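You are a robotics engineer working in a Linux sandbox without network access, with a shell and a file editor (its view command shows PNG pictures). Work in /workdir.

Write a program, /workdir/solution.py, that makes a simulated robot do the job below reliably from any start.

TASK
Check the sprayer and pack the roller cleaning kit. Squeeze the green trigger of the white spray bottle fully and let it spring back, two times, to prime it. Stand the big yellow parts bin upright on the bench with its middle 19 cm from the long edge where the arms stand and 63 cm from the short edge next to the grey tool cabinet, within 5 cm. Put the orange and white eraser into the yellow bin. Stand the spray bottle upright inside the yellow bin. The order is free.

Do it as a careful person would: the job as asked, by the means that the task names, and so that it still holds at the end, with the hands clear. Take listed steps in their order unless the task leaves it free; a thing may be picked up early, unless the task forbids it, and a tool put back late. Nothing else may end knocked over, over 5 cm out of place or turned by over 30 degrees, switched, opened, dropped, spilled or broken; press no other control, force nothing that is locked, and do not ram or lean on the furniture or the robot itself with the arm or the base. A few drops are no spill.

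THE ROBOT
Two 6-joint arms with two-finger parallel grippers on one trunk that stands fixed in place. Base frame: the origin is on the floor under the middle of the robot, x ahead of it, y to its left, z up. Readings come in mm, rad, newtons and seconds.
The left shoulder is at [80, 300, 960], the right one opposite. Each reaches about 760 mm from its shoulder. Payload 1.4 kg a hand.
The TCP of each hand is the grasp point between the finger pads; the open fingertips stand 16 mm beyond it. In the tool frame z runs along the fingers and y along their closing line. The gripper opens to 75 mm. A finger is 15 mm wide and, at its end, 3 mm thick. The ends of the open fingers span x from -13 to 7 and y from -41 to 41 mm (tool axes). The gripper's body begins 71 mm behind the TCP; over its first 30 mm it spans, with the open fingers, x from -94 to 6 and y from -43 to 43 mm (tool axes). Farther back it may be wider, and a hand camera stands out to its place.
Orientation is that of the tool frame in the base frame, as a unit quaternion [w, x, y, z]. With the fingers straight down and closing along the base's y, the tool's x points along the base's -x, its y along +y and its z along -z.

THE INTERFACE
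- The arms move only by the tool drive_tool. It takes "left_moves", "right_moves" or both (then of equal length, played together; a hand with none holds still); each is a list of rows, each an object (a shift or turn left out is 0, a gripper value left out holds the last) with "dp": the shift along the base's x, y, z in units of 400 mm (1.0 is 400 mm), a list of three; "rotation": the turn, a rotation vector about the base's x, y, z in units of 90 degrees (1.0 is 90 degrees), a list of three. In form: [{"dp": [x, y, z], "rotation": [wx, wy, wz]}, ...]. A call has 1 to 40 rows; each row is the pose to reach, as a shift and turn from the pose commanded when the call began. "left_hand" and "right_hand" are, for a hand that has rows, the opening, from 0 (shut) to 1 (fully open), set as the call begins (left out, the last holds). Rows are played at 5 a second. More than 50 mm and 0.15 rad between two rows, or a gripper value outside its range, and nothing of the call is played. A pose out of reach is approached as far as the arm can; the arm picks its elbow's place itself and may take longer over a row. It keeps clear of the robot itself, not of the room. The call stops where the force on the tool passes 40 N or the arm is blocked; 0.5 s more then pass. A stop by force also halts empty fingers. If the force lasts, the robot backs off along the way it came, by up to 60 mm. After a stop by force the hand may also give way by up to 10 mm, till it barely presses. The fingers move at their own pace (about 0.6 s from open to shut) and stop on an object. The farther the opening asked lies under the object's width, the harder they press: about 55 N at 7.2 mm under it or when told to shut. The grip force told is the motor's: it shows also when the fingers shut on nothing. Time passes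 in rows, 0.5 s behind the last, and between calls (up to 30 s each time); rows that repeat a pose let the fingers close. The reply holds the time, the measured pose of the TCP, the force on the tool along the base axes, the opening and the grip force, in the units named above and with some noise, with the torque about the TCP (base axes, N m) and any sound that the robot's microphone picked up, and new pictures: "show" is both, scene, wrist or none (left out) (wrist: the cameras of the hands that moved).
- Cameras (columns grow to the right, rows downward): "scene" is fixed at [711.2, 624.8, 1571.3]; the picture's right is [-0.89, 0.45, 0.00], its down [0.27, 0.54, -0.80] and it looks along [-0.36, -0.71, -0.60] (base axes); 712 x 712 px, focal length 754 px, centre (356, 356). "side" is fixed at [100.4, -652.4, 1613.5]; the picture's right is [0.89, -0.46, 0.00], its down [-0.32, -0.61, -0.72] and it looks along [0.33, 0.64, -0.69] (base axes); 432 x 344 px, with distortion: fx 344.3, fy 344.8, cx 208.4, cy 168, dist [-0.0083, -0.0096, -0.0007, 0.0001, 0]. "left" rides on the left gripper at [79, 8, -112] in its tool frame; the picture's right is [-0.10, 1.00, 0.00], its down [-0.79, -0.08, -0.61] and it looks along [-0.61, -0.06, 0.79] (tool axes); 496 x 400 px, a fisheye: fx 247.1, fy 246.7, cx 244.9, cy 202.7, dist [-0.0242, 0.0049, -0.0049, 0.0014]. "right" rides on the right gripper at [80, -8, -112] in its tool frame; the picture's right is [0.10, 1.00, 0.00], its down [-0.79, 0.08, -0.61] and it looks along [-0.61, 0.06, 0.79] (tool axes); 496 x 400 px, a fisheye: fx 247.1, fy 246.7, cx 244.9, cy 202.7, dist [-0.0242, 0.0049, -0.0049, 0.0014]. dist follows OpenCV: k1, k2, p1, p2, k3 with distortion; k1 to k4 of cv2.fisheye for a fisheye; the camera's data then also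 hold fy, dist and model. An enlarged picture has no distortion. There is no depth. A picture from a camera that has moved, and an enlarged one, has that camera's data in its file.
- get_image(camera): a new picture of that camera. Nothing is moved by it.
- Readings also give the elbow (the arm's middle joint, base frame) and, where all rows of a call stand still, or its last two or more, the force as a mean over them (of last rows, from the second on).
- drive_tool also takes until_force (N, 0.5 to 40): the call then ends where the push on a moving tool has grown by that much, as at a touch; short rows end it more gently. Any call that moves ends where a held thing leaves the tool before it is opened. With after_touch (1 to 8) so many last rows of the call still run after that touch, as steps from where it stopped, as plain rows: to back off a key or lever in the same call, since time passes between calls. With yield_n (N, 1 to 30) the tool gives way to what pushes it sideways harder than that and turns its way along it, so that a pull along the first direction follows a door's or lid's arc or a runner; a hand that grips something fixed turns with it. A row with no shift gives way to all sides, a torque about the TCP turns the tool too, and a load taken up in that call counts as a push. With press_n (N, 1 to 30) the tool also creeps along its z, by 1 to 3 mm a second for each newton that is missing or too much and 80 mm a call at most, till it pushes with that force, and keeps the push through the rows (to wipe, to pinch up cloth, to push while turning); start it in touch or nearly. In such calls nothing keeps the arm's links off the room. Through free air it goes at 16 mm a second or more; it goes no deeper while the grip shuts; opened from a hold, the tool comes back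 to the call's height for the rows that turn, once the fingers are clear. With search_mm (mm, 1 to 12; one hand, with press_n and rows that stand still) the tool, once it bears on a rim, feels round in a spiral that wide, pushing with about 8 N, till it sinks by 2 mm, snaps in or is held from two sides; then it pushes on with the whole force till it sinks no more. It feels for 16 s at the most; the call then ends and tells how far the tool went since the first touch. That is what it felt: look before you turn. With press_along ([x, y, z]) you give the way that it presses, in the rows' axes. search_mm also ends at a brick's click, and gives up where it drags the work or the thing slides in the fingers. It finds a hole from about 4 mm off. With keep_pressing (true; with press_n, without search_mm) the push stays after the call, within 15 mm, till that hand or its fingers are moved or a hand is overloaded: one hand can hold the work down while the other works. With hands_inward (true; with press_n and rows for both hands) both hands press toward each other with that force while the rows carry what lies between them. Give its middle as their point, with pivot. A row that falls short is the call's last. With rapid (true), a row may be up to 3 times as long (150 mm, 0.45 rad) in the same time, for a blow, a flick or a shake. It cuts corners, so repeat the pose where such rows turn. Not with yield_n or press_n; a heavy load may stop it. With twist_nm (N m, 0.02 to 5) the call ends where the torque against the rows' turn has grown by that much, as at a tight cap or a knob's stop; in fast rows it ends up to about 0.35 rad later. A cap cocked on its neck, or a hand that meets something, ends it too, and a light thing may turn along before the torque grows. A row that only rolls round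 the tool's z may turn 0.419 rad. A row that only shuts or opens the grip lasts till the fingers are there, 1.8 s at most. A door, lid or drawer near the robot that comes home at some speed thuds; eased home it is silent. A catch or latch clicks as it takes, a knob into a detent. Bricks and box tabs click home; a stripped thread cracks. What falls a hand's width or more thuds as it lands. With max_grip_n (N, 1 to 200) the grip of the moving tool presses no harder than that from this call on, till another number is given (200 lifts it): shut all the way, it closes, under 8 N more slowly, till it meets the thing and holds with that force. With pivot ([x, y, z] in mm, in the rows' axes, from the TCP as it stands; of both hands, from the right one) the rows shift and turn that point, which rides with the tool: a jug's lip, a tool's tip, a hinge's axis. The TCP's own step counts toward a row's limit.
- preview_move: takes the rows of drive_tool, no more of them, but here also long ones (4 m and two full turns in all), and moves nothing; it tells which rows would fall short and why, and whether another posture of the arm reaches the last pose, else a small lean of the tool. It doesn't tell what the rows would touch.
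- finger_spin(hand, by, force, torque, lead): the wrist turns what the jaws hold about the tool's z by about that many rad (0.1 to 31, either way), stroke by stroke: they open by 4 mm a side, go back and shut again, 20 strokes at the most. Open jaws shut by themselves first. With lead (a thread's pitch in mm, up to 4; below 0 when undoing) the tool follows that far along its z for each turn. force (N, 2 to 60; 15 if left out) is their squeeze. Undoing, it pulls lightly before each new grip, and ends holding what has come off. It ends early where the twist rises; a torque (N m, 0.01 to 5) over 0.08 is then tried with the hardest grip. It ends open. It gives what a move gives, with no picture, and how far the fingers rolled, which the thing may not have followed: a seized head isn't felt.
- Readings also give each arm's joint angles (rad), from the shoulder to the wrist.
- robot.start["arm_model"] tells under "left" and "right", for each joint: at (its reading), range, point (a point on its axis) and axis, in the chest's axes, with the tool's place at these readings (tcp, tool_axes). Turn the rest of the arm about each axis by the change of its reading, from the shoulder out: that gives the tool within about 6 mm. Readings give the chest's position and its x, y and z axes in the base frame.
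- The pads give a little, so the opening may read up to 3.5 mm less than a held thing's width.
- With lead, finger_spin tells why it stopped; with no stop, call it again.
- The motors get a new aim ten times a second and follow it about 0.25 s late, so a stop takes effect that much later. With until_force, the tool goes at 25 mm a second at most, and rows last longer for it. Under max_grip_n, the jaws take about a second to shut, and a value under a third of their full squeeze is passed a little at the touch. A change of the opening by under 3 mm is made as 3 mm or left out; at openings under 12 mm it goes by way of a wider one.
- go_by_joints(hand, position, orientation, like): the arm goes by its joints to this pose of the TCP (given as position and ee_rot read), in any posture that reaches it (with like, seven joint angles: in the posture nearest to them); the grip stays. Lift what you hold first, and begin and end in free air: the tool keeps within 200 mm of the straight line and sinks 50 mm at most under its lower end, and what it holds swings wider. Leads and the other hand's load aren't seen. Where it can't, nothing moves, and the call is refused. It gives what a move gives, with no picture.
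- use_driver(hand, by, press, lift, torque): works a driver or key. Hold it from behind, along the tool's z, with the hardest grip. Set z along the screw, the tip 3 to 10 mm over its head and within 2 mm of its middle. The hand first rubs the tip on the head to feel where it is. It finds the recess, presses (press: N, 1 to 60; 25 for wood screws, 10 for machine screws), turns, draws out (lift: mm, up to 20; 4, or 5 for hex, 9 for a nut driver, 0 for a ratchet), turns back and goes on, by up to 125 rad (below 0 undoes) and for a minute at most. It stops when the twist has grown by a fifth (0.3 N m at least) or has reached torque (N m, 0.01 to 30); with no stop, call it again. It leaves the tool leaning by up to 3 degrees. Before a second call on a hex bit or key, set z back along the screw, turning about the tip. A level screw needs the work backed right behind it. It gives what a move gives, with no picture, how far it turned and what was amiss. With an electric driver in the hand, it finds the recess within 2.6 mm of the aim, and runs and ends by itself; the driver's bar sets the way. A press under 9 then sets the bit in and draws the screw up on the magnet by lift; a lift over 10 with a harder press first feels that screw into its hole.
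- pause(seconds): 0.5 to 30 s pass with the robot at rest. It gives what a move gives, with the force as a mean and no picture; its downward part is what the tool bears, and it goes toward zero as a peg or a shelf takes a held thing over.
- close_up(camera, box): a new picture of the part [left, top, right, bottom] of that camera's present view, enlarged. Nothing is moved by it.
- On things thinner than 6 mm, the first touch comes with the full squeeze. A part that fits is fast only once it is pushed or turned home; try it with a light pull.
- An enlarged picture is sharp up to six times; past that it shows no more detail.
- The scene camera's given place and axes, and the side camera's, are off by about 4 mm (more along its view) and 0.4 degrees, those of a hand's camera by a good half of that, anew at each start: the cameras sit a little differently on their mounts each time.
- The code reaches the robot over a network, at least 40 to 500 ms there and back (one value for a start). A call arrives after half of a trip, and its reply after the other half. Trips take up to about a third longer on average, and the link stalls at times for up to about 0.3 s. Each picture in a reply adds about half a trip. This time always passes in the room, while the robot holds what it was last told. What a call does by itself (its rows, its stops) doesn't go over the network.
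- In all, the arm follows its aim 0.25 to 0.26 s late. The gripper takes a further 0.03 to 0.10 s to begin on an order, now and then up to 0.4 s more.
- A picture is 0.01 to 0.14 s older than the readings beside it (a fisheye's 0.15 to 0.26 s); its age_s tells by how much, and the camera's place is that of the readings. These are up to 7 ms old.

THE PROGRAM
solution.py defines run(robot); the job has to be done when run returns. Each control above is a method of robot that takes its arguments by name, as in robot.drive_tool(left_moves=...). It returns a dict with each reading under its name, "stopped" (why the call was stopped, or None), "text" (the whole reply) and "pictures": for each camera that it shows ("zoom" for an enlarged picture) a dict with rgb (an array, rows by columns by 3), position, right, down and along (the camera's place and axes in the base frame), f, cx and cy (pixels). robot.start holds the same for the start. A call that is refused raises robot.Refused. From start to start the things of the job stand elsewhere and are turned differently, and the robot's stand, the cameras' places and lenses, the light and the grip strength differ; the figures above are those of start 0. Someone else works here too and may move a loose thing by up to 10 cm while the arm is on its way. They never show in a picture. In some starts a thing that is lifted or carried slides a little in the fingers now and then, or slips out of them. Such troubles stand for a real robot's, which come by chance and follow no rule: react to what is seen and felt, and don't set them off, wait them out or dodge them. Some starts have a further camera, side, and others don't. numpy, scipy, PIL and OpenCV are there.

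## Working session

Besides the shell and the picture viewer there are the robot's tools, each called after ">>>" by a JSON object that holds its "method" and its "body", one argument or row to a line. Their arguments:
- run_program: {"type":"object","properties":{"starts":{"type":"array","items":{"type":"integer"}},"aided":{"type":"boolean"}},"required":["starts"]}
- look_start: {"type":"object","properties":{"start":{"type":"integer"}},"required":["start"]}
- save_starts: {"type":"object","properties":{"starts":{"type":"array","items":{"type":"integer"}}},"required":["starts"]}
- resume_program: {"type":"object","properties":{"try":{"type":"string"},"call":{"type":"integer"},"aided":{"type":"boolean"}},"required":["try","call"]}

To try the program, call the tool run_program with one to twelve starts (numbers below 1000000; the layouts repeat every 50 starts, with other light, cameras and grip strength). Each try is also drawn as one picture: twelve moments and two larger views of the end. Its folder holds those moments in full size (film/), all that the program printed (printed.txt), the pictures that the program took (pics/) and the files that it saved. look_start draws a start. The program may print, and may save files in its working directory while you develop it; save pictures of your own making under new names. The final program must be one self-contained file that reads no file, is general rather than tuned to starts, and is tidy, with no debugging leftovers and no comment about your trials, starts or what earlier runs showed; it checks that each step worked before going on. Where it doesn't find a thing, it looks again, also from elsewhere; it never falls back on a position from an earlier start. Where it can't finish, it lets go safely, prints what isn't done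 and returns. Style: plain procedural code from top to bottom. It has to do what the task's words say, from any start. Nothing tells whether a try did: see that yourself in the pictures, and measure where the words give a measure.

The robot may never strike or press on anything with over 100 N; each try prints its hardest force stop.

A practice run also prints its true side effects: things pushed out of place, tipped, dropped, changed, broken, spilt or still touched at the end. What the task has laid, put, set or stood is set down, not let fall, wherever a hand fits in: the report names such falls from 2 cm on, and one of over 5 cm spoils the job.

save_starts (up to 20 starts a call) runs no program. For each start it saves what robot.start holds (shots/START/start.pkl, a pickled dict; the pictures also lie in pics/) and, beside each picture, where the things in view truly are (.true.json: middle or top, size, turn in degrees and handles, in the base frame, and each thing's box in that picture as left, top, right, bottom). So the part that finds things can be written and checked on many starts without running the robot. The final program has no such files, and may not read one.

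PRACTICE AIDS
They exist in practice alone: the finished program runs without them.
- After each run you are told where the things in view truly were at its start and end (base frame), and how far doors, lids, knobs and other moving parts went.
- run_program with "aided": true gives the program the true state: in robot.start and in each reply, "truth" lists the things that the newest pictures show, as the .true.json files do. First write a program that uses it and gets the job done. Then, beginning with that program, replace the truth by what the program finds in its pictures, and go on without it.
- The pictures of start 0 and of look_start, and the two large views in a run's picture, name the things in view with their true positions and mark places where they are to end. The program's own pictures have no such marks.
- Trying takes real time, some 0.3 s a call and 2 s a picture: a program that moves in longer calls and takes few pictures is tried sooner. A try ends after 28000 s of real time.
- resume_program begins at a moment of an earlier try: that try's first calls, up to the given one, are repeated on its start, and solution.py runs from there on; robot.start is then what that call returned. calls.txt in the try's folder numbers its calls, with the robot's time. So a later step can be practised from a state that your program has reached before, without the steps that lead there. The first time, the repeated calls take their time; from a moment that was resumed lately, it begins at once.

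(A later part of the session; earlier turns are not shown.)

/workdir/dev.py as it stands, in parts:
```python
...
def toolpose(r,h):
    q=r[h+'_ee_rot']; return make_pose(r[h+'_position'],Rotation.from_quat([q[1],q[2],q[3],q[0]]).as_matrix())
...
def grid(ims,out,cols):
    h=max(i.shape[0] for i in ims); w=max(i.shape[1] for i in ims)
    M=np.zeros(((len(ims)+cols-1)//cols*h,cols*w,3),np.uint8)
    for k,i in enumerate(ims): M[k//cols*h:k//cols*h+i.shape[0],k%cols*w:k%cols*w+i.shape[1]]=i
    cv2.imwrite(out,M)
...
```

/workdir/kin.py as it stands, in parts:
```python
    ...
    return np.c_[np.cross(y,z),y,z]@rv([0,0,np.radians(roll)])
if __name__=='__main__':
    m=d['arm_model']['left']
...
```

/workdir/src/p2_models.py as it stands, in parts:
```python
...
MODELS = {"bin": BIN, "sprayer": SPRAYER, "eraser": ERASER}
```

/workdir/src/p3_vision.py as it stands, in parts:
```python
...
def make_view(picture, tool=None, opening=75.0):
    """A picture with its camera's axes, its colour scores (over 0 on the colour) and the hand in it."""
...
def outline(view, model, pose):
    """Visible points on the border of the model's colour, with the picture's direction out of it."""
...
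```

```bash
cd /workdir && cat src/p3_vision.py
```

```text
# ---------------------------------------------------------------- pictures

def make_view(picture, tool=None, opening=75.0):
    """A picture with its camera's axes, its colour scores (over 0 on the colour) and the hand in it."""
    view = dict(picture)
    view["axes"] = Rotation.from_matrix(np.array([picture[k] for k in ("right", "down", "along")])).as_matrix()
    view["position"] = np.array(picture["position"], float)
    view["tool"] = tool
    view["hand"] = None if tool is None else hand_model(opening)
    rgb = view["smooth"] = cv2.GaussianBlur(picture["rgb"].astype(np.float32), (0, 0), 0.8) + 6
    red, yellow = np.log(rgb[..., 0] / rgb[..., 1]), np.log(rgb[..., 1] / rgb[..., 2])
    view["yellow"] = np.minimum.reduce([yellow - 0.53, 2 * (0.43 - red), 2 * (red + 0.02)])
    view["orange"] = np.minimum(red - 0.38, yellow - 0.25)
    view["green"] = np.minimum(-red - 0.19, yellow - 0.12)
    view["warmth"] = red + yellow
    view["wood"] = np.minimum.reduce([red + yellow - 0.23, 2 * (0.52 - yellow), 2 * (0.36 - red), 2 * yellow - red])
    return view


def lens(view, radius):
    """Radial distortion: of the angle for a fisheye, else of its tangent."""
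    k = view.get("dist")
    if k is None:
        return radius
    terms = k if view.get("model") == "fisheye" else (k[0], k[1], k[4])
    return radius * (1 + sum(term * radius ** (2 * n + 2) for n, term in enumerate(terms)))


def project(view, points):
    """Pixels (column, row) of points; far outside the picture for points behind the camera."""
    local = (np.asarray(points, float) - view["position"]) @ view["axes"].T
    angle = np.arctan2(np.linalg.norm(local[..., :2], axis=-1), local[..., 2])[..., None]
    radius = np.minimum(angle, 1.4) if view.get("model") == "fisheye" else np.tan(np.minimum(angle, 1.1))
    offset = unit(local[..., :2]) * lens(view, radius)
    return offset * [view["f"], view.get("fy", view["f"])] + [view["cx"] - 0.5, view["cy"] - 0.5]


def sight(view, pixels):
    """Unit rays through pixels."""
    offset = (np.asarray(pixels, float) - [view["cx"] - 0.5, view["cy"] - 0.5]) / [view["f"], view.get("fy", view["f"])]
    seen = np.linalg.norm(offset, axis=-1, keepdims=True)
    radius = seen.copy()
    for _ in range(5):
        radius += seen - lens(view, radius)
    angle = radius if view.get("model") == "fisheye" else np.arctan(radius)
    return np.concatenate([unit(offset) * np.sin(angle), np.cos(angle)], axis=-1) @ view["axes"]


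def on_level(view, pixels, z):
    """Where the rays through pixels meet the height z; far away where they do not."""
    rays = sight(view, pixels)
    reach = (z - view["position"][2]) / np.where(np.abs(rays[..., 2:]) < 1e-6, 1e-6, rays[..., 2:])
    return view["position"] + rays * np.where(reach > 0, reach, 1e5)


def in_sight(view, pixels, distance):
    """Which pixels lie in the picture and show that distance without the own hand in front."""
    height, width = view["rgb"].shape[:2]
    clear = (pixels > 1).all(1) & (pixels < [width - 2, height - 2]).all(1)
    if view.get("model") == "fisheye":
        clear &= np.linalg.norm(pixels - [view["cx"], view["cy"]], axis=1) < 1.04 * view["f"]
    if view["hand"] is not None:
        origin = apply(np.linalg.inv(view["tool"]), view["position"])
        clear &= cast(view["hand"], origin, sight(view, pixels) @ view["tool"][:3, :3])[1] >= distance
    return clear


def sample(image, pixels):
    return cv2.remap(image, pixels[..., 0].astype(np.float32), pixels[..., 1].astype(np.float32),
                     cv2.INTER_LINEAR, borderMode=cv2.BORDER_REPLICATE)


def pixel_size(view, point):
    return np.linalg.norm(point - view["position"]) / view["f"]


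# ---------------------------------------------------------------- fitting a model to pictures

def render(view, model, pose, pixels):
    origin = apply(np.linalg.inv(pose), view["position"])
    return cast(model, origin, sight(view, pixels) @ pose[:3, :3])


def pixel_grid(centre, step, half_count):
    offsets = np.arange(-half_count, half_count + 1) * step
    return np.stack(np.meshgrid(offsets + centre[0], offsets + centre[1]), axis=-1)


def overlap(view, model, pose):
    """Samples of the colour in both model and picture, in the model alone, and in the picture alone."""
    middle = apply(pose, model["middle"])
    step = 1.2 * model["radius"] / pixel_size(view, middle) / 35
    grid = pixel_grid(project(view, middle), step, 35)
    paint, distance = render(view, model, pose, grid.reshape(-1, 2))
    distance = np.where(paint < 0, np.linalg.norm(middle - view["position"]), distance)
    usable = in_sight(view, grid.reshape(-1, 2), distance) & (paint != 2)
    seen = sample(view[model["colour"]], grid).ravel() > 0
    near = cv2.dilate((paint == 1).reshape(71, 71).astype(np.uint8), np.ones((13, 13))).ravel() > 0
    tinted = sample(view["warmth"], grid).ravel() > 0.3
    return np.array([(usable & seen & (paint == 1)).sum(),
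                     (usable & ~seen & (paint == 1)).sum() + 0.3 * (usable & tinted & (paint == 0)).sum(),
                     (usable & seen & near & (paint != 1)).sum()])


def agreement(view, model, pose):
    """From 0 to 1: how well the model at this pose covers its colour in the picture."""
    both, missing, extra = overlap(view, model, pose)
    return both / (both + missing + extra + 5)


def outline(view, model, pose):
    """Visible points on the border of the model's colour, with the picture's direction out of it."""
    origin = apply(np.linalg.inv(pose), view["position"])
    points, tangents, first, second = model["edges"].transpose(1, 0, 2)
    facing = np.minimum(((points - origin) * first).sum(1), ((points - origin) * second).sum(1)) < 0
    points, tangents = points[facing], tangents[facing]
    across = unit(np.cross(tangents, points - origin))
    distance = np.linalg.norm(points - origin, axis=1)
    paint_a, reach_a = cast(model, origin, unit(points - 0.04 * across - origin))
    paint_b, reach_b = cast(model, origin, unit(points + 0.04 * across - origin))
    border = ((paint_a == 1) != (paint_b == 1)) & (paint_a != 2) & (paint_b != 2)
    border &= np.minimum(reach_a, reach_b) > distance - 1.5
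    pixels = project(view, apply(pose, points))
    border &= in_sight(view, pixels, distance)
    along = unit(project(view, apply(pose, points + 0.1 * tangents)) - pixels)
    normals = np.c_[along[:, 1], -along[:, 0]]
    outward = project(view, apply(pose, points + across * np.where(paint_a == 1, 0.1, -0.1)[:, None])) - pixels
    normals *= np.sign((outward * normals).sum(1))[:, None]
    return points[border], pixels[border], normals[border]


def border_offsets(score, pixels, normals, reach):
    """How far along each normal the colour's nearest border lies; nan where there is none."""
    steps = np.linspace(-reach, reach, 2 * int(min(40, reach * 1.5) + 2) + 1)
    values = sample(score, pixels[:, None] + steps[:, None] * normals[:, None])
    falls = (values[:, :-1] > 0) & (values[:, 1:] <= 0)
    places = steps[:-1] + (steps[1] - steps[0]) * values[:, :-1] / np.maximum(values[:, :-1] - values[:, 1:], 1e-6)
    places = np.where(falls, places, np.inf)
    nearest = places[np.arange(len(places)), np.abs(places).argmin(1)]
    return np.where(np.isfinite(nearest), nearest, np.nan)


def contrast_offsets(rgb, pixels, normals, reach):
    """How far along each normal the sharpest change of the picture lies; nan where there is none."""
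    steps = np.linspace(-reach, reach, 26)
    values = sample(rgb, pixels[:, None] + steps[:, None] * normals[:, None])
    change = np.linalg.norm(np.diff(values, axis=1), axis=2)
    weight = np.maximum(change - 0.7 * change.max(1, keepdims=True), 0) + 1e-9
    places = (weight * (steps[1:] + steps[:-1]) / 2).sum(1) / weight.sum(1)
    return np.where(change.sum(1) > 18, places, np.nan)


def nudged(pose, change, about):
    """The pose shifted by change[:3] and turned by change[3:] about a point of the thing."""
    axes = turn(change[3:]) @ pose[:3, :3]
    return make_pose(apply(pose, about) + change[:3] - axes @ about, axes)


def refine(view, model, pose, prior, leeway, reach):
    """Pull the model's outline onto the colour's border, from reach mm off, then onto the sharp edges.

    leeway holds how far the three shifts and three turns are expected to differ from prior.
    """
    about = model["middle"]
    passes = [(reach * part, False) for part in (1, 1, 0.7, 0.5, 0.3, 0.2)] + [(2.2, True), (1.6, True), (1.2, True)]
    for span, sharp in passes:
        points, pixels, normals = outline(view, model, pose)
        if len(points) < 8:
            break
        size = pixel_size(view, apply(pose, about))
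        span = max(span / size, 2.5)
        gaps = (contrast_offsets(view["smooth"], pixels, normals, span) if sharp
                else border_offsets(view[model["colour"]], pixels, normals, span))
        slopes = np.array([((project(view, apply(nudged(pose, change, about), points)) - pixels) * normals).sum(1)
                           for change in 0.1 * np.eye(6)]).T / 0.1
        noise = 1.5 * max(1.0, 0.01 * model["radius"] / size) * np.hypot(1, gaps / (0.3 * span))
        found = np.isfinite(gaps)
        drift = np.r_[apply(prior, about) - apply(pose, about), turn_vector(prior[:3, :3] @ pose[:3, :3].T)]
        change = np.linalg.lstsq(np.vstack([(slopes / noise[:, None])[found], np.diag(1 / np.array(leeway))]),
                                 np.r_[(gaps / noise)[found], drift / leeway], rcond=None)[0]
        pose = nudged(pose, change, about)
    return pose


def best_shift(view, model, pose):
    """Slide the model's picture over the colour. Gives the match (0 to 1) and the pose moved to it."""
    middle = apply(pose, model["middle"])
    centre = project(view, middle)
    step = 1.2 * model["radius"] / pixel_size(view, middle) / 18
    paint = render(view, model, pose, pixel_grid(centre, step, 18).reshape(-1, 2))[0].reshape(37, 37)
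    shape = (paint == 1).astype(np.float32)
    around = cv2.dilate(shape, np.ones((7, 7))) * (paint != 2)
    seen = (sample(view[model["colour"]], pixel_grid(centre, step, 32)) > 0).astype(np.float32)
    both = cv2.matchTemplate(seen, shape, cv2.TM_CCORR)
    match = both / (shape.sum() + cv2.matchTemplate(seen, around.astype(np.float32), cv2.TM_CCORR) - both + 1)
    row, column = np.unravel_index(match.argmax(), match.shape)
    pixel = centre + step * np.array([column - 14, row - 14])
    if view["tool"] is None:
        spot = on_level(view, pixel, middle[2])
    else:
        spot = view["position"] + sight(view, pixel) * np.linalg.norm(middle - view["position"])
    return match.max(), shifted(pose, spot - middle)


def within_work_area(point):
    return 200 < point[0] < 900 and abs(point[1]) < 800


def spots_behind(view, pixel, z):
    """Places at about the height z that a pixel may show: a nearly level ray allows several."""
    ray = sight(view, pixel)
    if abs(ray[2]) > 0.35:
        return [on_level(view, pixel, z)]
    return [view["position"] + ray * reach for reach in 120 * 1.25 ** np.arange(12)
            if abs(view["position"][2] + ray[2] * reach - z) < 20 + 0.1 * reach]


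def guesses(view, model, rests):
    """Rough poses, best first, from the patches of the model's colour. rests: the ways it can rest."""
    mask = cv2.morphologyEx((view[model["colour"]] > 0).astype(np.uint8), cv2.MORPH_OPEN, np.ones((2, 2)))
    _, _, stats, centres = cv2.connectedComponentsWithStats(mask)
    patches = [k for k in np.argsort(-stats[:, 4]) if k > 0 and stats[k, 4] >= 10][:10]
    found = []
    for rest in rests:
        middle, tried = apply(rest, model["middle"]), []
        for patch in patches:
            for spot in spots_behind(view, centres[patch], middle[2]):
                area = stats[patch, 4] * (pixel_size(view, spot) / model["radius"]) ** 2
                if not within_work_area(spot) or not 0.08 < area < 5 or any(
                        np.linalg.norm(spot - other) < 0.4 * model["radius"] for other in tried):
                    continue
                tried.append(spot)
                for yaw in range(0, 360, 15):
                    pose = make_pose([0, 0, 0], turn(UP * yaw)) @ rest
                    found.append(best_shift(view, model, shifted(pose, spot - apply(pose, model["middle"]))))
    return [pose for match, pose in sorted(found, key=lambda item: -item[0]) if match > 0.2]


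def leeway_in(view):
    """How far a resting thing may seem from resting: a hand's camera is known less well than a fixed one."""
    return [40, 40, 0.3, 0.1, 0.1, 30] if view["tool"] is None else [40, 40, 15, 4, 4, 30]


def fit(view, model, guess):
    """The pose near a guess that explains the picture best, and how well (0 to 1)."""
    pose = refine(view, model, guess, guess, leeway_in(view), 0.25 * model["radius"])
    return pose, agreement(view, model, pose)


def reversed_pose(model, pose):
    """The same thing turned end for end about the middle of its colour."""
    return nudged(pose, np.array([0, 0, 0, 0, 0, 180.0]), model["middle"])


def search(view, model, rests):
    """The pose anywhere in the picture that explains it best, and how well (0 to 1)."""
    tried, fits = [], [(None, 0.0)]
    for guess in guesses(view, model, rests):
        if len(tried) < 5 and not any(alike(model, guess, other, 0.5 * model["radius"], 40) for other in tried):
            tried.append(guess)
            fits.append(fit(view, model, guess))
    best = max(fits, key=lambda item: item[1])
    if best[0] is not None:
        fits.append(fit(view, model, reversed_pose(model, best[0])))
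    return max(fits, key=lambda item: item[1])


def alike(model, first, second, distance, angle):
    return (np.linalg.norm(apply(first, model["middle"]) - apply(second, model["middle"])) < distance
            and np.linalg.norm(turn_vector(first[:3, :3] @ second[:3, :3].T)) < angle)
```

```bash
cd /workdir && cat src/p4_arm.py src/p5_look.py
```

```text
# ---------------------------------------------------------------- arms

JOINTS = [0, 1, 3, 4, 5, 6]
HAND_BALLS = np.array([(79, 0, -112, 24), (45, 0, -112, 10), (-43, 0, -100, 36), (-43, 0, -135, 36),
                       (-43, 0, -170, 36), (-100, 0, -167, 42)]
                      + [(x, y, -68, 20) for x in (-80, -42, -6) for y in (-38, 0, 38)], float)


class Failed(Exception):
    """A step could not be done."""


def joints_now(cell, hand):
    return np.array(cell["now"][hand + "_joint angles"])[JOINTS]


def tool_now(cell, hand):
    w, x, y, z = cell["now"][hand + "_ee_rot"]
    return make_pose(cell["now"][hand + "_position"], Rotation.from_quat([x, y, z, w]).as_matrix())


def opening_now(cell, hand):
    return cell["now"][hand + "_opening"]


def read_arm(start, hand):
    model = start["arm_model"][hand]
    chest = make_pose(start["chest position"], np.array(start["chest axes"]).T)
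    return {"at": np.array(model["at"])[JOINTS], "range": np.array(model["range"])[JOINTS],
            "points": apply(chest, np.array(model["point"])[JOINTS]),
            "axes": unit(np.array(model["axis"])[JOINTS]) @ chest[:3, :3].T,
            "tool": chest @ make_pose(model["tcp"], Rotation.from_matrix(np.array(model["tool_axes"]).T).as_matrix())}


def forward(arm, joints):
    """The tool's pose at these joint angles, with each joint's place and axis."""
    moved, points, axes = np.eye(4), [], []
    turns = Rotation.from_rotvec(arm["axes"] * (joints - arm["at"])[:, None]).as_matrix()
    for point, axis, rotation in zip(arm["points"], arm["axes"], turns):
        points.append(apply(moved, point))
        axes.append(moved[:3, :3] @ axis)
        moved = moved @ make_pose(point - rotation @ point, rotation)
    return moved @ arm["tool"], np.array(points), np.array(axes)


def inverse(arm, target, joints=None):
    """Joint angles that reach the target, and their least distance from a stop in degrees (-1: out of reach)."""
    low, high = arm["range"].T
    if joints is None:
        swing = np.radians(heading(target[:3, 3] - arm["points"][0])) * arm["axes"][0, 2]
        joints = np.array([swing, 0.3, 1.5, 0.3, 1.57, 0.0])
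    for _ in range(30):
        tool, points, axes = forward(arm, joints)
        error = np.r_[target[:3, 3] - tool[:3, 3], 3.5 * turn_vector(target[:3, :3] @ tool[:3, :3].T)]
        if np.linalg.norm(error) < 0.5:
            return joints, float(np.degrees(np.minimum(joints - low, high - joints).min()))
        slopes = np.vstack([np.cross(axes, tool[:3, 3] - points).T, 200 * axes.T])
        change = slopes.T @ np.linalg.solve(slopes @ slopes.T + 100 * np.eye(6), error)
        joints = np.clip(joints + change / max(1.0, np.abs(change).max() / 0.5), low, high)
    return joints, -1.0


def clearance(arm, joints, obstacles):
    """The least gap of hand and forearm (fingers aside) from the bench and from (model, pose) obstacles."""
    tool, points, _ = forward(arm, joints)
    centres = np.vstack([apply(tool, HAND_BALLS[:, :3]), np.linspace(points[2], points[3], 6)])
    radii = np.r_[HAND_BALLS[:, 3], [38] * 5, 46]
    gaps = [centres[:, 2] - BENCH_Z] + [distance_to(model, pose, centres) for model, pose in obstacles]
    return float((np.min(gaps, axis=0) - radii).min())


def ease(arm, poses, obstacles=()):
    """How much room a run of poses leaves, at the joints' stops and at obstacles: under 0 it is not possible."""
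    joints, least = None, np.inf
    for pose in poses:
        joints, slack = inverse(arm, pose, joints)
        least = min(least, slack, clearance(arm, joints, obstacles))
        if slack < 0:
            break
    return least


def between(first, second, part):
    change = turn_vector(second[:3, :3] @ first[:3, :3].T)
    return make_pose(first[:3, 3] + part * (second - first)[:3, 3], turn(part * change) @ first[:3, :3])


def spaced(poses, step):
    """Rows along a run of poses: at most step mm apart, gathering and losing speed smoothly."""
    lengths = [max(np.linalg.norm((b - a)[:3, 3]) / step, 1e-6,
                   np.linalg.norm(turn_vector(b[:3, :3] @ a[:3, :3].T)) / min(7.0, 0.25 * step))
               for a, b in zip(poses, poses[1:])]
    marks = np.r_[0, np.cumsum(lengths)]
    count = int(np.ceil(marks[-1])) + 2 if marks[-1] > 0.5 else 1
    speeds = np.minimum(1.0, np.minimum(np.arange(1, count + 1), np.arange(count, 0, -1)) / 3)
    places = np.interp(np.cumsum(speeds) / speeds.sum() * marks[-1], marks, np.arange(len(poses)))
    index = np.minimum(places.astype(int), len(poses) - 2)
    return [between(poses[k], poses[k + 1], place - k) for k, place in zip(index, places)]


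def drive(cell, hand, poses, step=35.0, **options):
    """Move the tool from where it is through the poses. Gives why it was stopped, or None."""
    origin = tool_now(cell, hand)
    rows = spaced([origin] + list(poses), step)
    rows.append(rows[-1])
    while rows:
        batch, rows = rows[:40], rows[40:]
        moves = [{"dp": ((row - origin)[:3, 3] / 400).tolist(),
                  "rotation": (turn_vector(row[:3, :3] @ origin[:3, :3].T) / 90).tolist()} for row in batch]
        cell["now"] = cell["robot"].drive_tool(**{hand + "_moves": moves}, **options)
        origin = batch[-1]
        note_move(cell, hand, origin)  #DBG
        if cell["now"]["stopped"]:
            return cell["now"]["stopped"]
    return None


def go(cell, hand, poses, step=35.0, within=None):
    """Move through free air; with within, correct until the readings are that near to the last pose."""
    stopped = drive(cell, hand, poses, step)
    for _ in range(5 if within else 0):
        if stopped or np.linalg.norm((tool_now(cell, hand) - poses[-1])[:3, 3]) < within:
            break
        stopped = drive(cell, hand, poses[-1:], step)
    if stopped:
        raise Failed(f"the {hand} arm was stopped: {stopped}")


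def set_fingers(cell, hand, opening, force=200, rows=4):
    """Open or shut the fingers with the arm at rest. Gives the opening that they come to."""
    cell["now"] = cell["robot"].drive_tool(**{hand + "_moves": [{"dp": [0, 0, 0]}] * rows,
                                              hand + "_hand": opening / 75}, max_grip_n=force)
    note_move(cell, hand, None)  #DBG
    return opening_now(cell, hand)


def tucked(cell, hand, azimuth=0.0, dip=55.0, height=210.0, reach=235.0):
    """A pose with the hand drawn back toward its shoulder, clear of all that stands on the bench."""
    foot = cell["arms"][hand]["points"][0] * [1, 1, 0]
    return make_pose(foot + reach * direction(azimuth) + UP * (BENCH_Z + height), hand_axes(azimuth, dip))


def bearing(cell, hand, point):
    return heading(point - cell["arms"][hand]["points"][0])


def obstacles_but(cell, *names):
    return [(MODELS[name], pose) for name, pose in cell["places"].items() if name not in names + ("eraser",)]


def travel(cell, hand, target, step=40.0, within=None):
    """Go to a pose by the joints, straight or by way of the tucked pose, whichever keeps clear of things."""
    arm, obstacles = cell["arms"][hand], obstacles_but(cell)
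    start, (end, slack) = joints_now(cell, hand), inverse(arm, target)
    if slack < 0:
        raise Failed(f"a pose is out of the {hand} arm's reach")
    here, there = (inverse(arm, tucked(cell, hand, bearing(cell, hand, pose[:3, 3])))[0]
                   for pose in (tool_now(cell, hand), target))
    routes = []
    for detour, stations in enumerate(([start, end], [start, there, end], [start, here, there, end])):
        route = np.vstack([np.linspace(a, b, 11)[1:] for a, b in zip(stations, stations[1:])])
        poses = [forward(arm, joints)[0] for joints in route]
        gaps = [clearance(arm, joints, obstacles) for joints in route]
        for pose in poses:
            tips = apply(pose, [(0, -40, 10), (0, 40, 10), (-30, -45, -25), (-30, 45, -25)])
            gaps += [tips[:, 2].min() - BENCH_Z] + [distance_to(*obstacle, tips).min() for obstacle in obstacles]
        routes.append((min(min(gaps), 35) - 4 * detour, poses))
    go(cell, hand, max(routes, key=lambda route: route[0])[1][:-1] + [target], step, within)


# ---------------------------------------------------------------- looking

def view_of(cell, camera, picture):
    if camera not in cell["arms"]:
        return make_view(picture)
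    tool = tool_now(cell, camera)
    view = make_view(picture, tool, opening_now(cell, camera))
    view["position"] += tool[:3, :3] @ cell["mounts"][camera]
    return view


def look(cell, camera):
    reply = cell["robot"].get_image(camera=camera)
    note_picture(cell, camera, reply)  #DBG
    return view_of(cell, camera, reply["pictures"][camera])


def look_closely(cell, camera, point, radius):
    """An enlarged picture of the room round a point; the plain one where that point is not in view."""
    lens_data = view_of(cell, camera, cell["robot"].start["pictures"][camera])
    if camera in cell["arms"]:
        moved = tool_now(cell, camera) @ np.linalg.inv(cell["first_tools"][camera])
        lens_data["position"] = apply(moved, cell["robot"].start["pictures"][camera]["position"])
        lens_data["axes"] = lens_data["axes"] @ moved[:3, :3].T
    size = np.array(lens_data["rgb"].shape[1::-1])
    centre = project(lens_data, point)
    half = np.clip(radius / pixel_size(lens_data, point) * size / size[1], size / 14, size / 3)
    if (centre < 0).any() or (centre > size).any():
        return look(cell, camera)
    centre = np.clip(centre, half, size - half)
    reply = cell["robot"].close_up(camera=camera, box=[int(edge) for edge in np.r_[centre - half, centre + half]])
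    note_picture(cell, camera, reply)  #DBG
    return view_of(cell, camera, reply["pictures"]["zoom"])


def measure_mount(cell, hand):
    """Find how the hand's camera truly sits, from where it shows the open fingertips against the wall."""
    tool = tool_now(cell, hand)
    view = look_closely(cell, hand, apply(tool, [7, 0, 10]), 48)
    ahead, across = np.meshgrid(np.arange(30, -10, -0.2), np.arange(-55, 55, 0.2), indexing="ij")
    flat = np.stack([np.full_like(ahead, 7.0), across, ahead], axis=-1)
    grey = sample(view["smooth"].mean(2), project(view, apply(tool, flat)))
    dark = grey < (np.percentile(grey, 2) + np.median(grey)) / 2
    patches = cv2.connectedComponents(dark.astype(np.uint8))[1]
    camera = apply(np.linalg.inv(tool), view["position"])
    rows, gaps = [], []
    for side in (-1, 1):
        roots = patches[-1][dark[-1] & (np.abs(across[-1] - side * 39) < 10)]
        if len(roots) == 0:
            return False
        finger = patches == np.bincount(roots).argmax()
        front = ahead[finger].max()
        seen = np.array([7.0, across[finger & (ahead > front - 1.5)].mean(), front])
        ray = unit(seen - camera)
        rows.append(np.eye(3) - np.outer(ray, ray))
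        gaps.append(rows[-1] @ (np.array([7.0, side * (opening_now(cell, hand) / 2 + 1.2), 14.5]) - camera))
    offset = np.linalg.lstsq(np.vstack(rows), np.concatenate(gaps), rcond=None)[0]
    note('mount', offset)  #DBG
    if np.linalg.norm(offset) > 14:
        return False
    cell["mounts"][hand] = cell["mounts"][hand] + offset
    return True


def edge_points(view, lines):
    """Where scan lines on the bench's plane, which run from outside inward, first pass onto the wood."""
    pixels = project(view, lines)
    usable = in_sight(view, pixels.reshape(-1, 2), 1e4).reshape(pixels.shape[:2])
    wood = sample(view["wood"], pixels) > 0
    plain = ~wood & (sample(view["yellow"], pixels) < 0)
    inside, outside = (np.lib.stride_tricks.sliding_window_view(part & usable, 9, axis=1).all(2)
                       for part in (wood, plain))
    first = inside & (np.cumsum(inside, axis=1) == 1)
    return lines[:, 9:-8][outside[:, :-9] & first[:, 9:]]


def straight_line(points, along):
    """The line, within 15 degrees of along, that most points lie on: a point, its direction, their number."""
    best = np.zeros(len(points), bool)
    for azimuth in heading(along) + np.arange(-15, 15.1, 0.5):
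        offsets = points @ direction(azimuth + 90)
        near = np.abs(offsets[:, None] - offsets) < 4
        if len(points) and near.sum(1).max() > best.sum():
            best = near[near.sum(1).argmax()]
    if best.sum() < 8:
        return None
    middle = points[best].mean(0)
    way = np.linalg.svd(points[best] - middle)[2][0]
    return middle, way * np.sign(way @ along), best.sum()


def long_edge_in(view):
    """The bench's edge toward the robot. From outside the wood ends at the lower rim of the top."""
    x, y = np.meshgrid(np.arange(200, 600, 2.0), np.arange(-800, 800, 8.0))
    line = straight_line(edge_points(view, np.stack([x, y, np.full_like(x, BENCH_Z)], axis=-1)), direction(90))
    if line is None or (line[0] - view["position"]) @ np.cross(line[1], UP) < 0:
        return line
    return on_level(view, project(view, line[0]), BENCH_Z - BENCH_TOP) + UP * BENCH_TOP, line[1], line[2]


def short_edge_in(view, bench):
    """A point of the bench's right-hand end. bench: a pose on the long edge with x across the bench."""
    y, x = np.meshgrid(np.arange(-1000, -400, 2.0), np.arange(20, 260, 4.0))
    line = straight_line(edge_points(view, apply(bench, np.stack([x, y, 0 * x], axis=-1))), bench[:3, 0])
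    if line is None:
        return None
    near = view["position"] if view["tool"] is None else view["tool"][:3, 3]
    return line[0] + line[1] * ((near - line[0]) @ line[1])


def upright(pose, about=None):
    """The pose turned the least that stands it upright, about a point (its own origin if none)."""
    about = pose[:3, 3] if about is None else about
    axes = turn(unit(np.cross(pose[:3, 2], UP)) * lean(pose))
    return make_pose(about - axes @ about, axes) @ pose


def spot_with(cell, camera, name):
    """Search one camera's picture for a thing and confirm it in an enlargement. Gives its pose or None."""
    model, rests = MODELS[name], [make_pose(UP * BENCH_Z)]
    view = look(cell, camera)
    pose, score = search(view, model, rests)
    if score > 0.3 and name != "bin":
        view = look_closely(cell, camera, apply(pose, model["middle"]), 2.0 * model["radius"])
        pose, score = max(search(view, model, rests), fit(view, model, pose), key=lambda item: item[1])
    note_fit(cell, name, view, pose, score)  #DBG
    if score < 0.7:
        return None
    return pose if view["tool"] is None else upright(pose, view["tool"][:3, 3])


def locate(cell, name):
    """Find a thing: with the fixed cameras, and failing that with the hands' cameras from several places."""
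    lookouts = [(camera, None, None) for camera in cell["fixed cameras"]]
    lookouts += [(hand, side * azimuth, dip) for azimuth in (-15, -45, 20)
                 for hand, side in (("left", 1), ("right", -1)) for dip in ([20] if name == "sprayer" else [60])]
    for camera, azimuth, dip in lookouts:
        if azimuth is not None:
            travel(cell, camera, tucked(cell, camera, azimuth, dip, 240))
        pose = spot_with(cell, camera, name)
        if pose is not None:
            cell["places"][name] = pose
            return pose
    raise Failed(f"the {name} was not found")


def see_from_hand(cell, hand, name, expected):
    """The pose of a thing near where it is expected, as the hand's camera and readings have it, or None."""
    model = MODELS[name]
    if name == "bin":
        view = look(cell, hand)
    else:
        view = look_closely(cell, hand, apply(expected, model["middle"]), 1.7 * model["radius"])
    pose, score = fit(view, model, expected)
    if score < 0.85:
        pose, score = max((pose, score), fit(view, model, best_shift(view, model, expected)[1]),
                          key=lambda item: item[1])
    note_fit(cell, name, view, pose, score)  #DBG
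    return pose if score > 0.7 else None


def aim(tool, seen, grip):
    """The readings at which the tool stands at grip (a pose in the thing's frame), the thing being upright.

    A thing that seems to lean shows how the hand is turned against its readings; the way to it is turned back.
    """
    return make_pose((upright(seen, tool[:3, 3]) @ grip)[:3, 3], (seen @ grip)[:3, :3])


def backed(pose, distance):
    return shifted(pose, -distance * pose[:3, 2])


def home_in(cell, hand, name, grip, stops):
    """Close in on a grip along the fingers, looking and correcting at each stop (mm short of it, mm allowed).

    Gives the thing's pose in the tool frame, or None (with the hand drawn back) if it is not where it was.
    """
    seen = cell["places"][name]
    for index, (short, allowed) in enumerate(stops):
        for attempt in range(4):
            expected, tool = seen, tool_now(cell, hand)
            seen = see_from_hand(cell, hand, name, expected)
            first = index == 0 and attempt == 0
            if seen is None or not alike(MODELS[name], seen, expected, 60 if first else 20, 25):
                go(cell, hand, [backed(tool, max(0, stops[0][0] - stops[max(0, index - (attempt == 0))][0]))])
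                return None
            target = aim(tool, seen, backed(grip, short))
            note('  home_in', short, 'off', (np.linalg.inv(tool) @ target)[:3, 3], turn_vector((np.linalg.inv(tool) @ target)[:3, :3]))  #DBG
            if attempt == 3 or (np.linalg.norm((target - tool)[:3, 3]) < allowed
                                and np.linalg.norm(turn_vector(target[:3, :3] @ tool[:3, :3].T)) < 1.5 * allowed):
                break
            go(cell, hand, [target], 18, 0.6 * allowed)
            seen = target @ np.linalg.inv(backed(grip, short))
    return np.linalg.inv(tool) @ seen
```

```bash
cd /workdir && cat src/p6_steps.py src/dbg.py dev.py dump.py build.py; cat runs/005_start7/dbg.txt; ls runs runs/005_start7
```

```text
# ---------------------------------------------------------------- the sprayer

def sprayer_grip(azimuth, along, height):
    """A level grip in the sprayer's frame, with the fingertips a little past its middle."""
    return backed(make_pose([along, 0, height], hand_axes(azimuth, 0)), 6)


TRIGGER_GRIPS = [sprayer_grip(azimuth, 15, 199) for azimuth in (90, -90)]
SIDE_GRIPS = [sprayer_grip(azimuth, 0, 199) for azimuth in (90, -90)]
END_GRIPS = [sprayer_grip(azimuth, 0, 207) for azimuth in (0, 180)]
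SPRAYER_STOPS = [(100, 25), (45, 3), (0, 2)]


def easiest(cell, hand, pose, grips, obstacles):
    scores = [ease(cell["arms"][hand], [backed(pose @ grip, 100), shifted(pose @ grip, 20 * UP)], obstacles) for grip in grips]
    note('ease', scores)  #DBG
    return grips[int(np.argmax(scores))]


def trigger_angle(cell, in_tool):
    """How far the trigger is pulled, from the left hand's picture."""
    pose = tool_now(cell, "left") @ in_tool
    view = look_closely(cell, "left", apply(pose, SPRAYER["middle"]), 1.5 * SPRAYER["radius"])
    fits = {pulled: fit(view, sprayer_model(pulled), pose) for pulled in (0, 5, 10, 15, 20)}
    note('trigger', [round(f[1], 2) for f in fits.values()], _ST.get('cleaner spray trigger', {}).get('now'))  #DBG
    return max(fits, key=lambda pulled: fits[pulled][1])


def run(robot):
    try:
        run2(robot)
    finally:
        note_end()


def run2(robot):
    start = robot.start
    cell = {"robot": robot, "now": start, "places": {},
            "arms": {hand: read_arm(start, hand) for hand in ("left", "right")},
            "mounts": {hand: np.zeros(3) for hand in ("left", "right")},
            "fixed cameras": [camera for camera in ("scene", "side") if camera in start["pictures"]]}
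    cell["first_tools"] = {hand: tool_now(cell, hand) for hand in cell["arms"]}
    for hand in cell["arms"]:
        tool = tool_now(cell, hand)
        risen = make_pose([tool[0, 3] - 35, tool[1, 3], max(tool[2, 3], BENCH_Z + 150)], tool[:3, :3])
        go(cell, hand, [risen, tucked(cell, hand)])
    go(cell, "left", [tucked(cell, "left", 0, -10)])
    measure_mount(cell, "left")
    go(cell, "left", [tucked(cell, "left")])
    for name in MODELS:
        locate(cell, name)
    edge = long_edge_in(look(cell, "scene"))[0][0]
    pose = cell["places"]["sprayer"]
    grip = easiest(cell, "left", pose, SIDE_GRIPS + END_GRIPS, obstacles_but(cell, "sprayer"))
    side = any(grip is g for g in SIDE_GRIPS)
    travel(cell, "left", backed(pose @ grip, 100))
    set_fingers(cell, "left", 50 if side else 65)
    held = home_in(cell, "left", "sprayer", grip, SPRAYER_STOPS)
    set_fingers(cell, "left", 0, rows=6)
    t0 = tool_now(cell, "left")
    see_from_hand(cell, "left", "sprayer", tool_now(cell, "left") @ held)
    go(cell, "left", [shifted(t0, 35 * UP)], 12, 3)
    see_from_hand(cell, "left", "sprayer", tool_now(cell, "left") @ held)
    spot = np.array([edge + 150, 450, 0])
    az = bearing(cell, "left", spot)
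    az0 = heading(t0[:3, 2])
    az1 = az - 45 * np.sign(heading(grip[:3, 2]) * -1) if side else az - 45
    t1 = make_pose([*(spot - 6 * direction(az1))[:2], t0[2, 3]], turn(UP * (az1 - az0)) @ t0[:3, :3])
    go(cell, "left", [shifted(t1, 35 * UP)], 18, 3)
    held = np.linalg.inv(tool_now(cell, "left")) @ see_from_hand(cell, "left", "sprayer", tool_now(cell, "left") @ held)
    for k in range(11):
        drive(cell, "left", [shifted(tool_now(cell, "left"), -5 * UP)])
        look(cell, "scene") if k % 2 == 0 else None
        note('     foot', _ST['cleaner spray']['foot_top_z'], _ST['cleaner spray']['tilt'])
    set_fingers(cell, "left", 50 if side else 65, rows=5)
    seen = see_from_hand(cell, "left", "sprayer", tool_now(cell, "left") @ held)
    go(cell, "left", [backed(aim(tool_now(cell, "left"), seen, grip), 100)], 20)
    pose = cell["places"]["sprayer"] = upright(seen, tool_now(cell, "left")[:3, 3])
    grip = easiest(cell, "left", pose, TRIGGER_GRIPS, obstacles_but(cell, "sprayer"))
    travel(cell, "left", backed(pose @ grip, 100))
    set_fingers(cell, "left", 75)
    held = home_in(cell, "left", "sprayer", grip, SPRAYER_STOPS)
    for k in range(2):
        set_fingers(cell, "left", 0, rows=6)
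        trigger_angle(cell, held)
        if k == 0: look_closely(cell, "scene", apply(pose, SPRAYER["middle"]), 80)
        set_fingers(cell, "left", 75, rows=6)
        trigger_angle(cell, held)
    go(cell, "left", [backed(tool_now(cell, "left"), 100)], 20)
    locate(cell, "sprayer")

import pickle as _pk, time as _tm
_LOG=[]; _ST={}
np.set_printoptions(precision=1,suppress=True,linewidth=200)
def note(*a):
    with open('dbg.txt','a') as f: print(*a,file=f)
def _truth(r):
    for t in r.get('truth') or []: _ST[t['name']]=t
def note_move(cell,hand,target):
    r=cell['now']; _truth(r); tool=tool_now(cell,hand)
    note('    t%.1f'%r['time_s'],hand[0],tool[:3,3],'err',None if target is None else (tool-target)[:3,3],'F',r[hand+'_contact_force'],'op',r[hand+'_opening'],r[hand+'_gripper_force'],r['stopped'] or '',*[l for l in r['text'].split('\n') if ':' not in l or 'sound' in l or 'heard' in l])
def note_picture(cell,camera,reply):
    _truth(reply); pic=list(reply['pictures'].values())[0]
    _LOG.append(dict(name=camera,pic=pic,truth=dict(_ST),r={k:v for k,v in cell['now'].items() if k not in('pictures','truth','arm_model')},mounts=dict(cell['mounts']),fits=[]))
def note_fit(cell,name,view,pose,score):
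    _LOG[-1]['fits'].append((name,pose,score))
    t=_ST.get({'bin':'parts bin','sprayer':'cleaner spray','eraser':'eraser'}[name]); ts=''
    if t: ts='TRUE %s yaw %s tilt %s foot %s'%(t['centre'],t.get('yaw'),t.get('tilt'),t.get('foot_top_z'))
    if pose is None: note('  #%d'%(len(_LOG)-1),_LOG[-1]['name'],name,'none',ts); return
    u=pose if view['tool'] is None or lean(pose)>25 else upright(pose,view['tool'][:3,3])
    note('  #%d'%(len(_LOG)-1),_LOG[-1]['name'],name,u[:3,3],'yaw %.1f'%heading(pose[:3,0]),'lean',pose[:2,2]*57.3,'score %.2f'%score,ts)
def note_end():
    _pk.dump(_LOG,open('log.pkl','wb'))
import pickle,cv2,numpy as np,glob,json,os
for f in sorted(glob.glob('/workdir/src/p[0-9]*.py')): exec(compile(open(f).read(),f,'exec'))
def true_pose(T,name,z=860):
    t=T[name]; c=np.array([*t['centre'][:2],z])
    if name=='cleaner spray':
        y=t['yaw']+180; return make_pose(c-3*direction(y),turn(UP*y))
    return make_pose(c,turn(UP*(t['yaw']-(90 if name=='parts bin' else 0))))
def toolpose(r,h):
    q=r[h+'_ee_rot']; return make_pose(r[h+'_position'],Rotation.from_quat([q[1],q[2],q[3],q[0]]).as_matrix())
def draw(view,model,pose,k=1,crop=True,txt='',size=360):
    im=view['rgb'][:,:,::-1].copy()
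    pts,pix,nrm=outline(view,model,pose)
    if crop:
        m=apply(pose,model['middle']); c=project(view,m); h=1.3*model['radius']/pixel_size(view,m)
        k=size/(2*h); A=np.array([[k,0,size/2-k*c[0]],[0,k,size/2-k*c[1]]]); im=cv2.warpAffine(im,A,(size,size),flags=cv2.INTER_CUBIC); pix=pix*k+A[:,2]
    for p in pix: cv2.circle(im,tuple(int(round(x*8)) for x in p),6,(255,0,255),-1,cv2.LINE_AA,3)
    cv2.putText(im,txt,(3,14),0,0.5,(0,255,255),1)
    return im
def grid(ims,out,cols):
    h=max(i.shape[0] for i in ims); w=max(i.shape[1] for i in ims)
    M=np.zeros(((len(ims)+cols-1)//cols*h,cols*w,3),np.uint8)
    for k,i in enumerate(ims): M[k//cols*h:k//cols*h+i.shape[0],k%cols*w:k%cols*w+i.shape[1]]=i
    cv2.imwrite(out,M)
def shot_truth(s):
    T={}
    for f in glob.glob(f'/workdir/shots/{s}/pics/*.true.json'):
        for t in json.load(open(f))['things']: T[t['name']]=t
    return T
np.set_printoptions(precision=1,suppress=True,linewidth=200)
def note(*a): pass
note_move=note_picture=note_fit=note
import pickle,sys,cv2,numpy as np
from mont import mont
L=pickle.load(open(sys.argv[1]+'/log.pkl','rb'))
sel=sys.argv[5:]
fs=[]
for i,l in enumerate(L):
    if sel and l['name'] not in sel and str(i) not in sel: continue
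    im=l['pic']['rgb'][:,:,::-1].copy(); cv2.putText(im,f"{i} {l['name']}",(5,18),0,0.6,(0,255,255),2)
    f=f'v/t{i}.png'; cv2.imwrite(f,im); fs.append(f)
mont(fs,sys.argv[2],int(sys.argv[3]),float(sys.argv[4]))
print([l['name'] for l in L])
import glob,sys,re
dbg=len(sys.argv)>1 and sys.argv[1]=='dbg'
s=''.join(open(f).read() for f in sorted(glob.glob('/workdir/src/p[0-9]*.py')))
if dbg: s+=open('/workdir/src/dbg.py').read()
else: s=''.join(l for l in s.splitlines(True) if '#DBG' not in l)
s=re.sub(r'\n{4,}','\n\n\n',s).rstrip()+'\n'
open('/workdir/solution.py','w').write(s)
compile(s,'solution.py','exec')
    t3.0 l [ 294.9  300.4 1070.2] err [0.  0.4 0.2] F [2.2, -0.1, 4.9] op 74.9 0.0 
    t5.9 r [ 293.6 -299.4 1070.4] err [-1.3  0.6  0.4] F [0.7, -0.3, 0.6] op 74.9 0.0 
    t9.1 l [ 294.3  298.7 1070.7] err [-0.6 -1.3  0.7] F [-1.6, 0.9, 1.5] op 74.9 0.1 
mount [-0.8  0.2  4.2]
    t12.4 l [ 295.6  300.2 1067.6] err [ 0.7  0.2 -2.4] F [-1.9, 0.5, -2.6] op 74.9 0.1 
  #1 scene bin [ 531.4 -270.9  860. ] yaw -179.8 lean [ 0. -0.] score 0.98 TRUE [530.0, -270.0, 922.0] yaw -90.0 tilt 0 foot [860.0, 985.0]
  #3 scene sprayer [526.4 261.4 860. ] yaw -155.9 lean [0. 0.] score 0.89 TRUE [525.0, 254.0, 995.0] yaw 24.0 tilt 0 foot [860.0, 1130.0]
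  #5 scene eraser [482.7 118.4 860. ] yaw -13.2 lean [-0.  0.] score 0.90 TRUE [481.0, 117.0, 866.0] yaw -13.0 tilt 0 foot [860.0, 872.0]
ease [-1.0, -1.0, -1.0, 29.31856151227837]
    t19.0 l [ 430.7  219.3 1072.8] err [1.  1.2 5.8] F [1.0, 0.8, 1.1] op 74.9 0.2 
    t20.5 l [ 430.3  219.5 1072.3] err None F [0.5, 1.1, 2.1] op 65.0 0.0 
  #7 left sprayer [525.8 254.4 876.2] yaw -155.8 lean [-0.4  5.3] score 0.89 TRUE [525.0, 254.0, 995.0] yaw 24.0 tilt 0 foot [860.0, 1130.0]
  home_in 100 off [-10.8  -7.5  -4.6] [ 0.1  1.7 -4.4]
  #8 left sprayer [525.8 254.4 876.1] yaw -155.7 lean [-0.4  5.5] score 0.89 TRUE [525.0, 254.0, 995.0] yaw 24.0 tilt 0 foot [860.0, 1130.0]
  home_in 45 off [-10.9  -7.7  50.4] [-0.   1.7 -4.5]
    t22.8 l [ 475.5  233.5 1080. ] err [-3.8  0.1 -3.1] F [-3.8, -0.2, -2.6] op 65.0 0.0 
    t23.7 l [ 478.9  232.  1083.6] err [-0.4 -1.4  0.5] F [-3.2, 1.6, -0.6] op 65.0 0.0 
  #9 left sprayer [526.2 257.1 870.8] yaw -155.8 lean [-4.5  3.3] score 0.86 TRUE [525.0, 254.0, 995.0] yaw 24.0 tilt 0 foot [860.0, 1130.0]
  home_in 45 off [5.4 4.1 2.7] [ 0.4 -4.7  0.4]
    t25.5 l [ 482.8  235.8 1081.5] err [ 3.1 -0.5  3.7] F [-1.0, -0.5, 2.0] op 65.0 0.0 
    t26.4 l [ 480.1  237.3 1076.3] err [ 0.4  1.  -1.5] F [0.8, -1.0, 1.8] op 65.0 0.1 
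    t27.4 l [ 479.9  236.5 1075.6] err [ 0.2  0.2 -2.2] F [0.8, -1.8, 0.8] op 65.0 0.1 
    t28.3 l [ 479.6  236.4 1072.2] err [-0.1  0.1 -5.6] F [-1.3, -0.2, -0.5] op 65.0 0.0 
    t29.3 l [ 480.3  236.1 1075.2] err [ 0.6 -0.2 -2.6] F [0.0, -0.8, -2.0] op 65.0 0.0 
    t30.2 l [ 479.6  235.6 1078.1] err [-0.1 -0.7  0.3] F [-0.1, 0.5, -1.3] op 65.0 0.1 
  #10 left sprayer [525.8 255.7 870.2] yaw -156.0 lean [-6.7  3.4] score 0.84 TRUE [525.0, 254.0, 995.0] yaw 24.0 tilt 0 foot [860.0, 1130.0]
  home_in 45 off [ 0.9 -0.2 -0.6] [ 0.1 -2.  -0.9]
  #11 left sprayer [526.3 255.9 869.4] yaw -155.9 lean [-7.8  2.9] score 0.83 TRUE [525.0, 254.0, 995.0] yaw 24.0 tilt 0 foot [860.0, 1130.0]
  home_in 0 off [ 3.9 -0.1 44.8] [ 0.2 -3.1 -0.9]
    t32.5 l [ 517.8  253.3 1081.8] err [-3.  -0.1  5.4] F [-3.0, 0.1, -0.1] op 65.0 0.1 
    t33.5 l [ 521.2  253.  1078.2] err [ 0.4 -0.4  1.8] F [-2.1, 0.6, 0.7] op 65.0 0.0 
    t34.4 l [ 521.4  253.7 1077.9] err [0.6 0.3 1.5] F [-2.4, 0.1, 0.9] op 65.0 0.1 
    t35.4 l [ 521.2  253.4 1075.5] err [ 0.4 -0.  -0.9] F [-1.0, 1.2, -0.5] op 65.0 0.0 
  #12 left sprayer [522.7 256.8 861.1] yaw -155.8 lean [5.6 6.3] score 0.48 TRUE [525.0, 254.0, 995.0] yaw 24.0 tilt 0 foot [860.0, 1130.0]
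    t37.4 l [ 434.6  213.1 1060.6] err [ 4.2  0.3 -4.8] F [3.3, -0.5, -0.8] op 65.0 0.0 
    t39.5 l [ 433.6  213.8 1060.2] err None F [2.0, -0.7, -0.5] op 0.0 43.2 
runs:
002_start1
003_start0
003_start1
003_start14
003_start6
003_start7
003_start8
004_start7
005_start7

runs/005_start7:
calls.txt
dbg.txt
film
film.png
log.pkl
pics
printed.txt
solution.py
```

```bash
cd /workdir && cat > showfit.py <<'E'
import sys
from dev import *
def showfits(run, idx, out, cols=3, size=420, crop=False):
    L=pickle.load(open(run+'/log.pkl','rb'))
    ims=[]
    for i in idx:
        l=L[i]; h=l['name']
        if h in('left','right'):
            tool=toolpose(l['r'],h); v=make_view(l['pic'],tool,l['r'][h+'_opening']); v['position']+=tool[:3,:3]@l['mounts'][h]
        else: v=make_view(l['pic'])
        im=v['rgb'][:,:,::-1].copy(); k=size/im.shape[1]; im=cv2.resize(im,None,fx=k,fy=k,interpolation=cv2.INTER_AREA)
        txt=f'{i} {h}'
        for name,pose,score in l['fits']:
            if pose is None: continue
            for p in outline(v,MODELS[name],pose)[1]: cv2.circle(im,tuple(int(round(((x+.5)*k-.5)*8)) for x in p),6,(255,0,255),-1,cv2.LINE_AA,3)
            txt+=' %s %.2f'%(name,score)
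        cv2.putText(im,txt,(3,14),0,0.5,(0,255,255),1); ims.append(im)
    grid(ims,out,cols)
if __name__=='__main__':
    showfits(sys.argv[1],[int(a) for a in sys.argv[4:]],'v/f.png',int(sys.argv[2]),int(sys.argv[3]))
E
python3 showfit.py runs/005_start7 3 560 6 7 9 10 11 12
```

```text
(no output)
```

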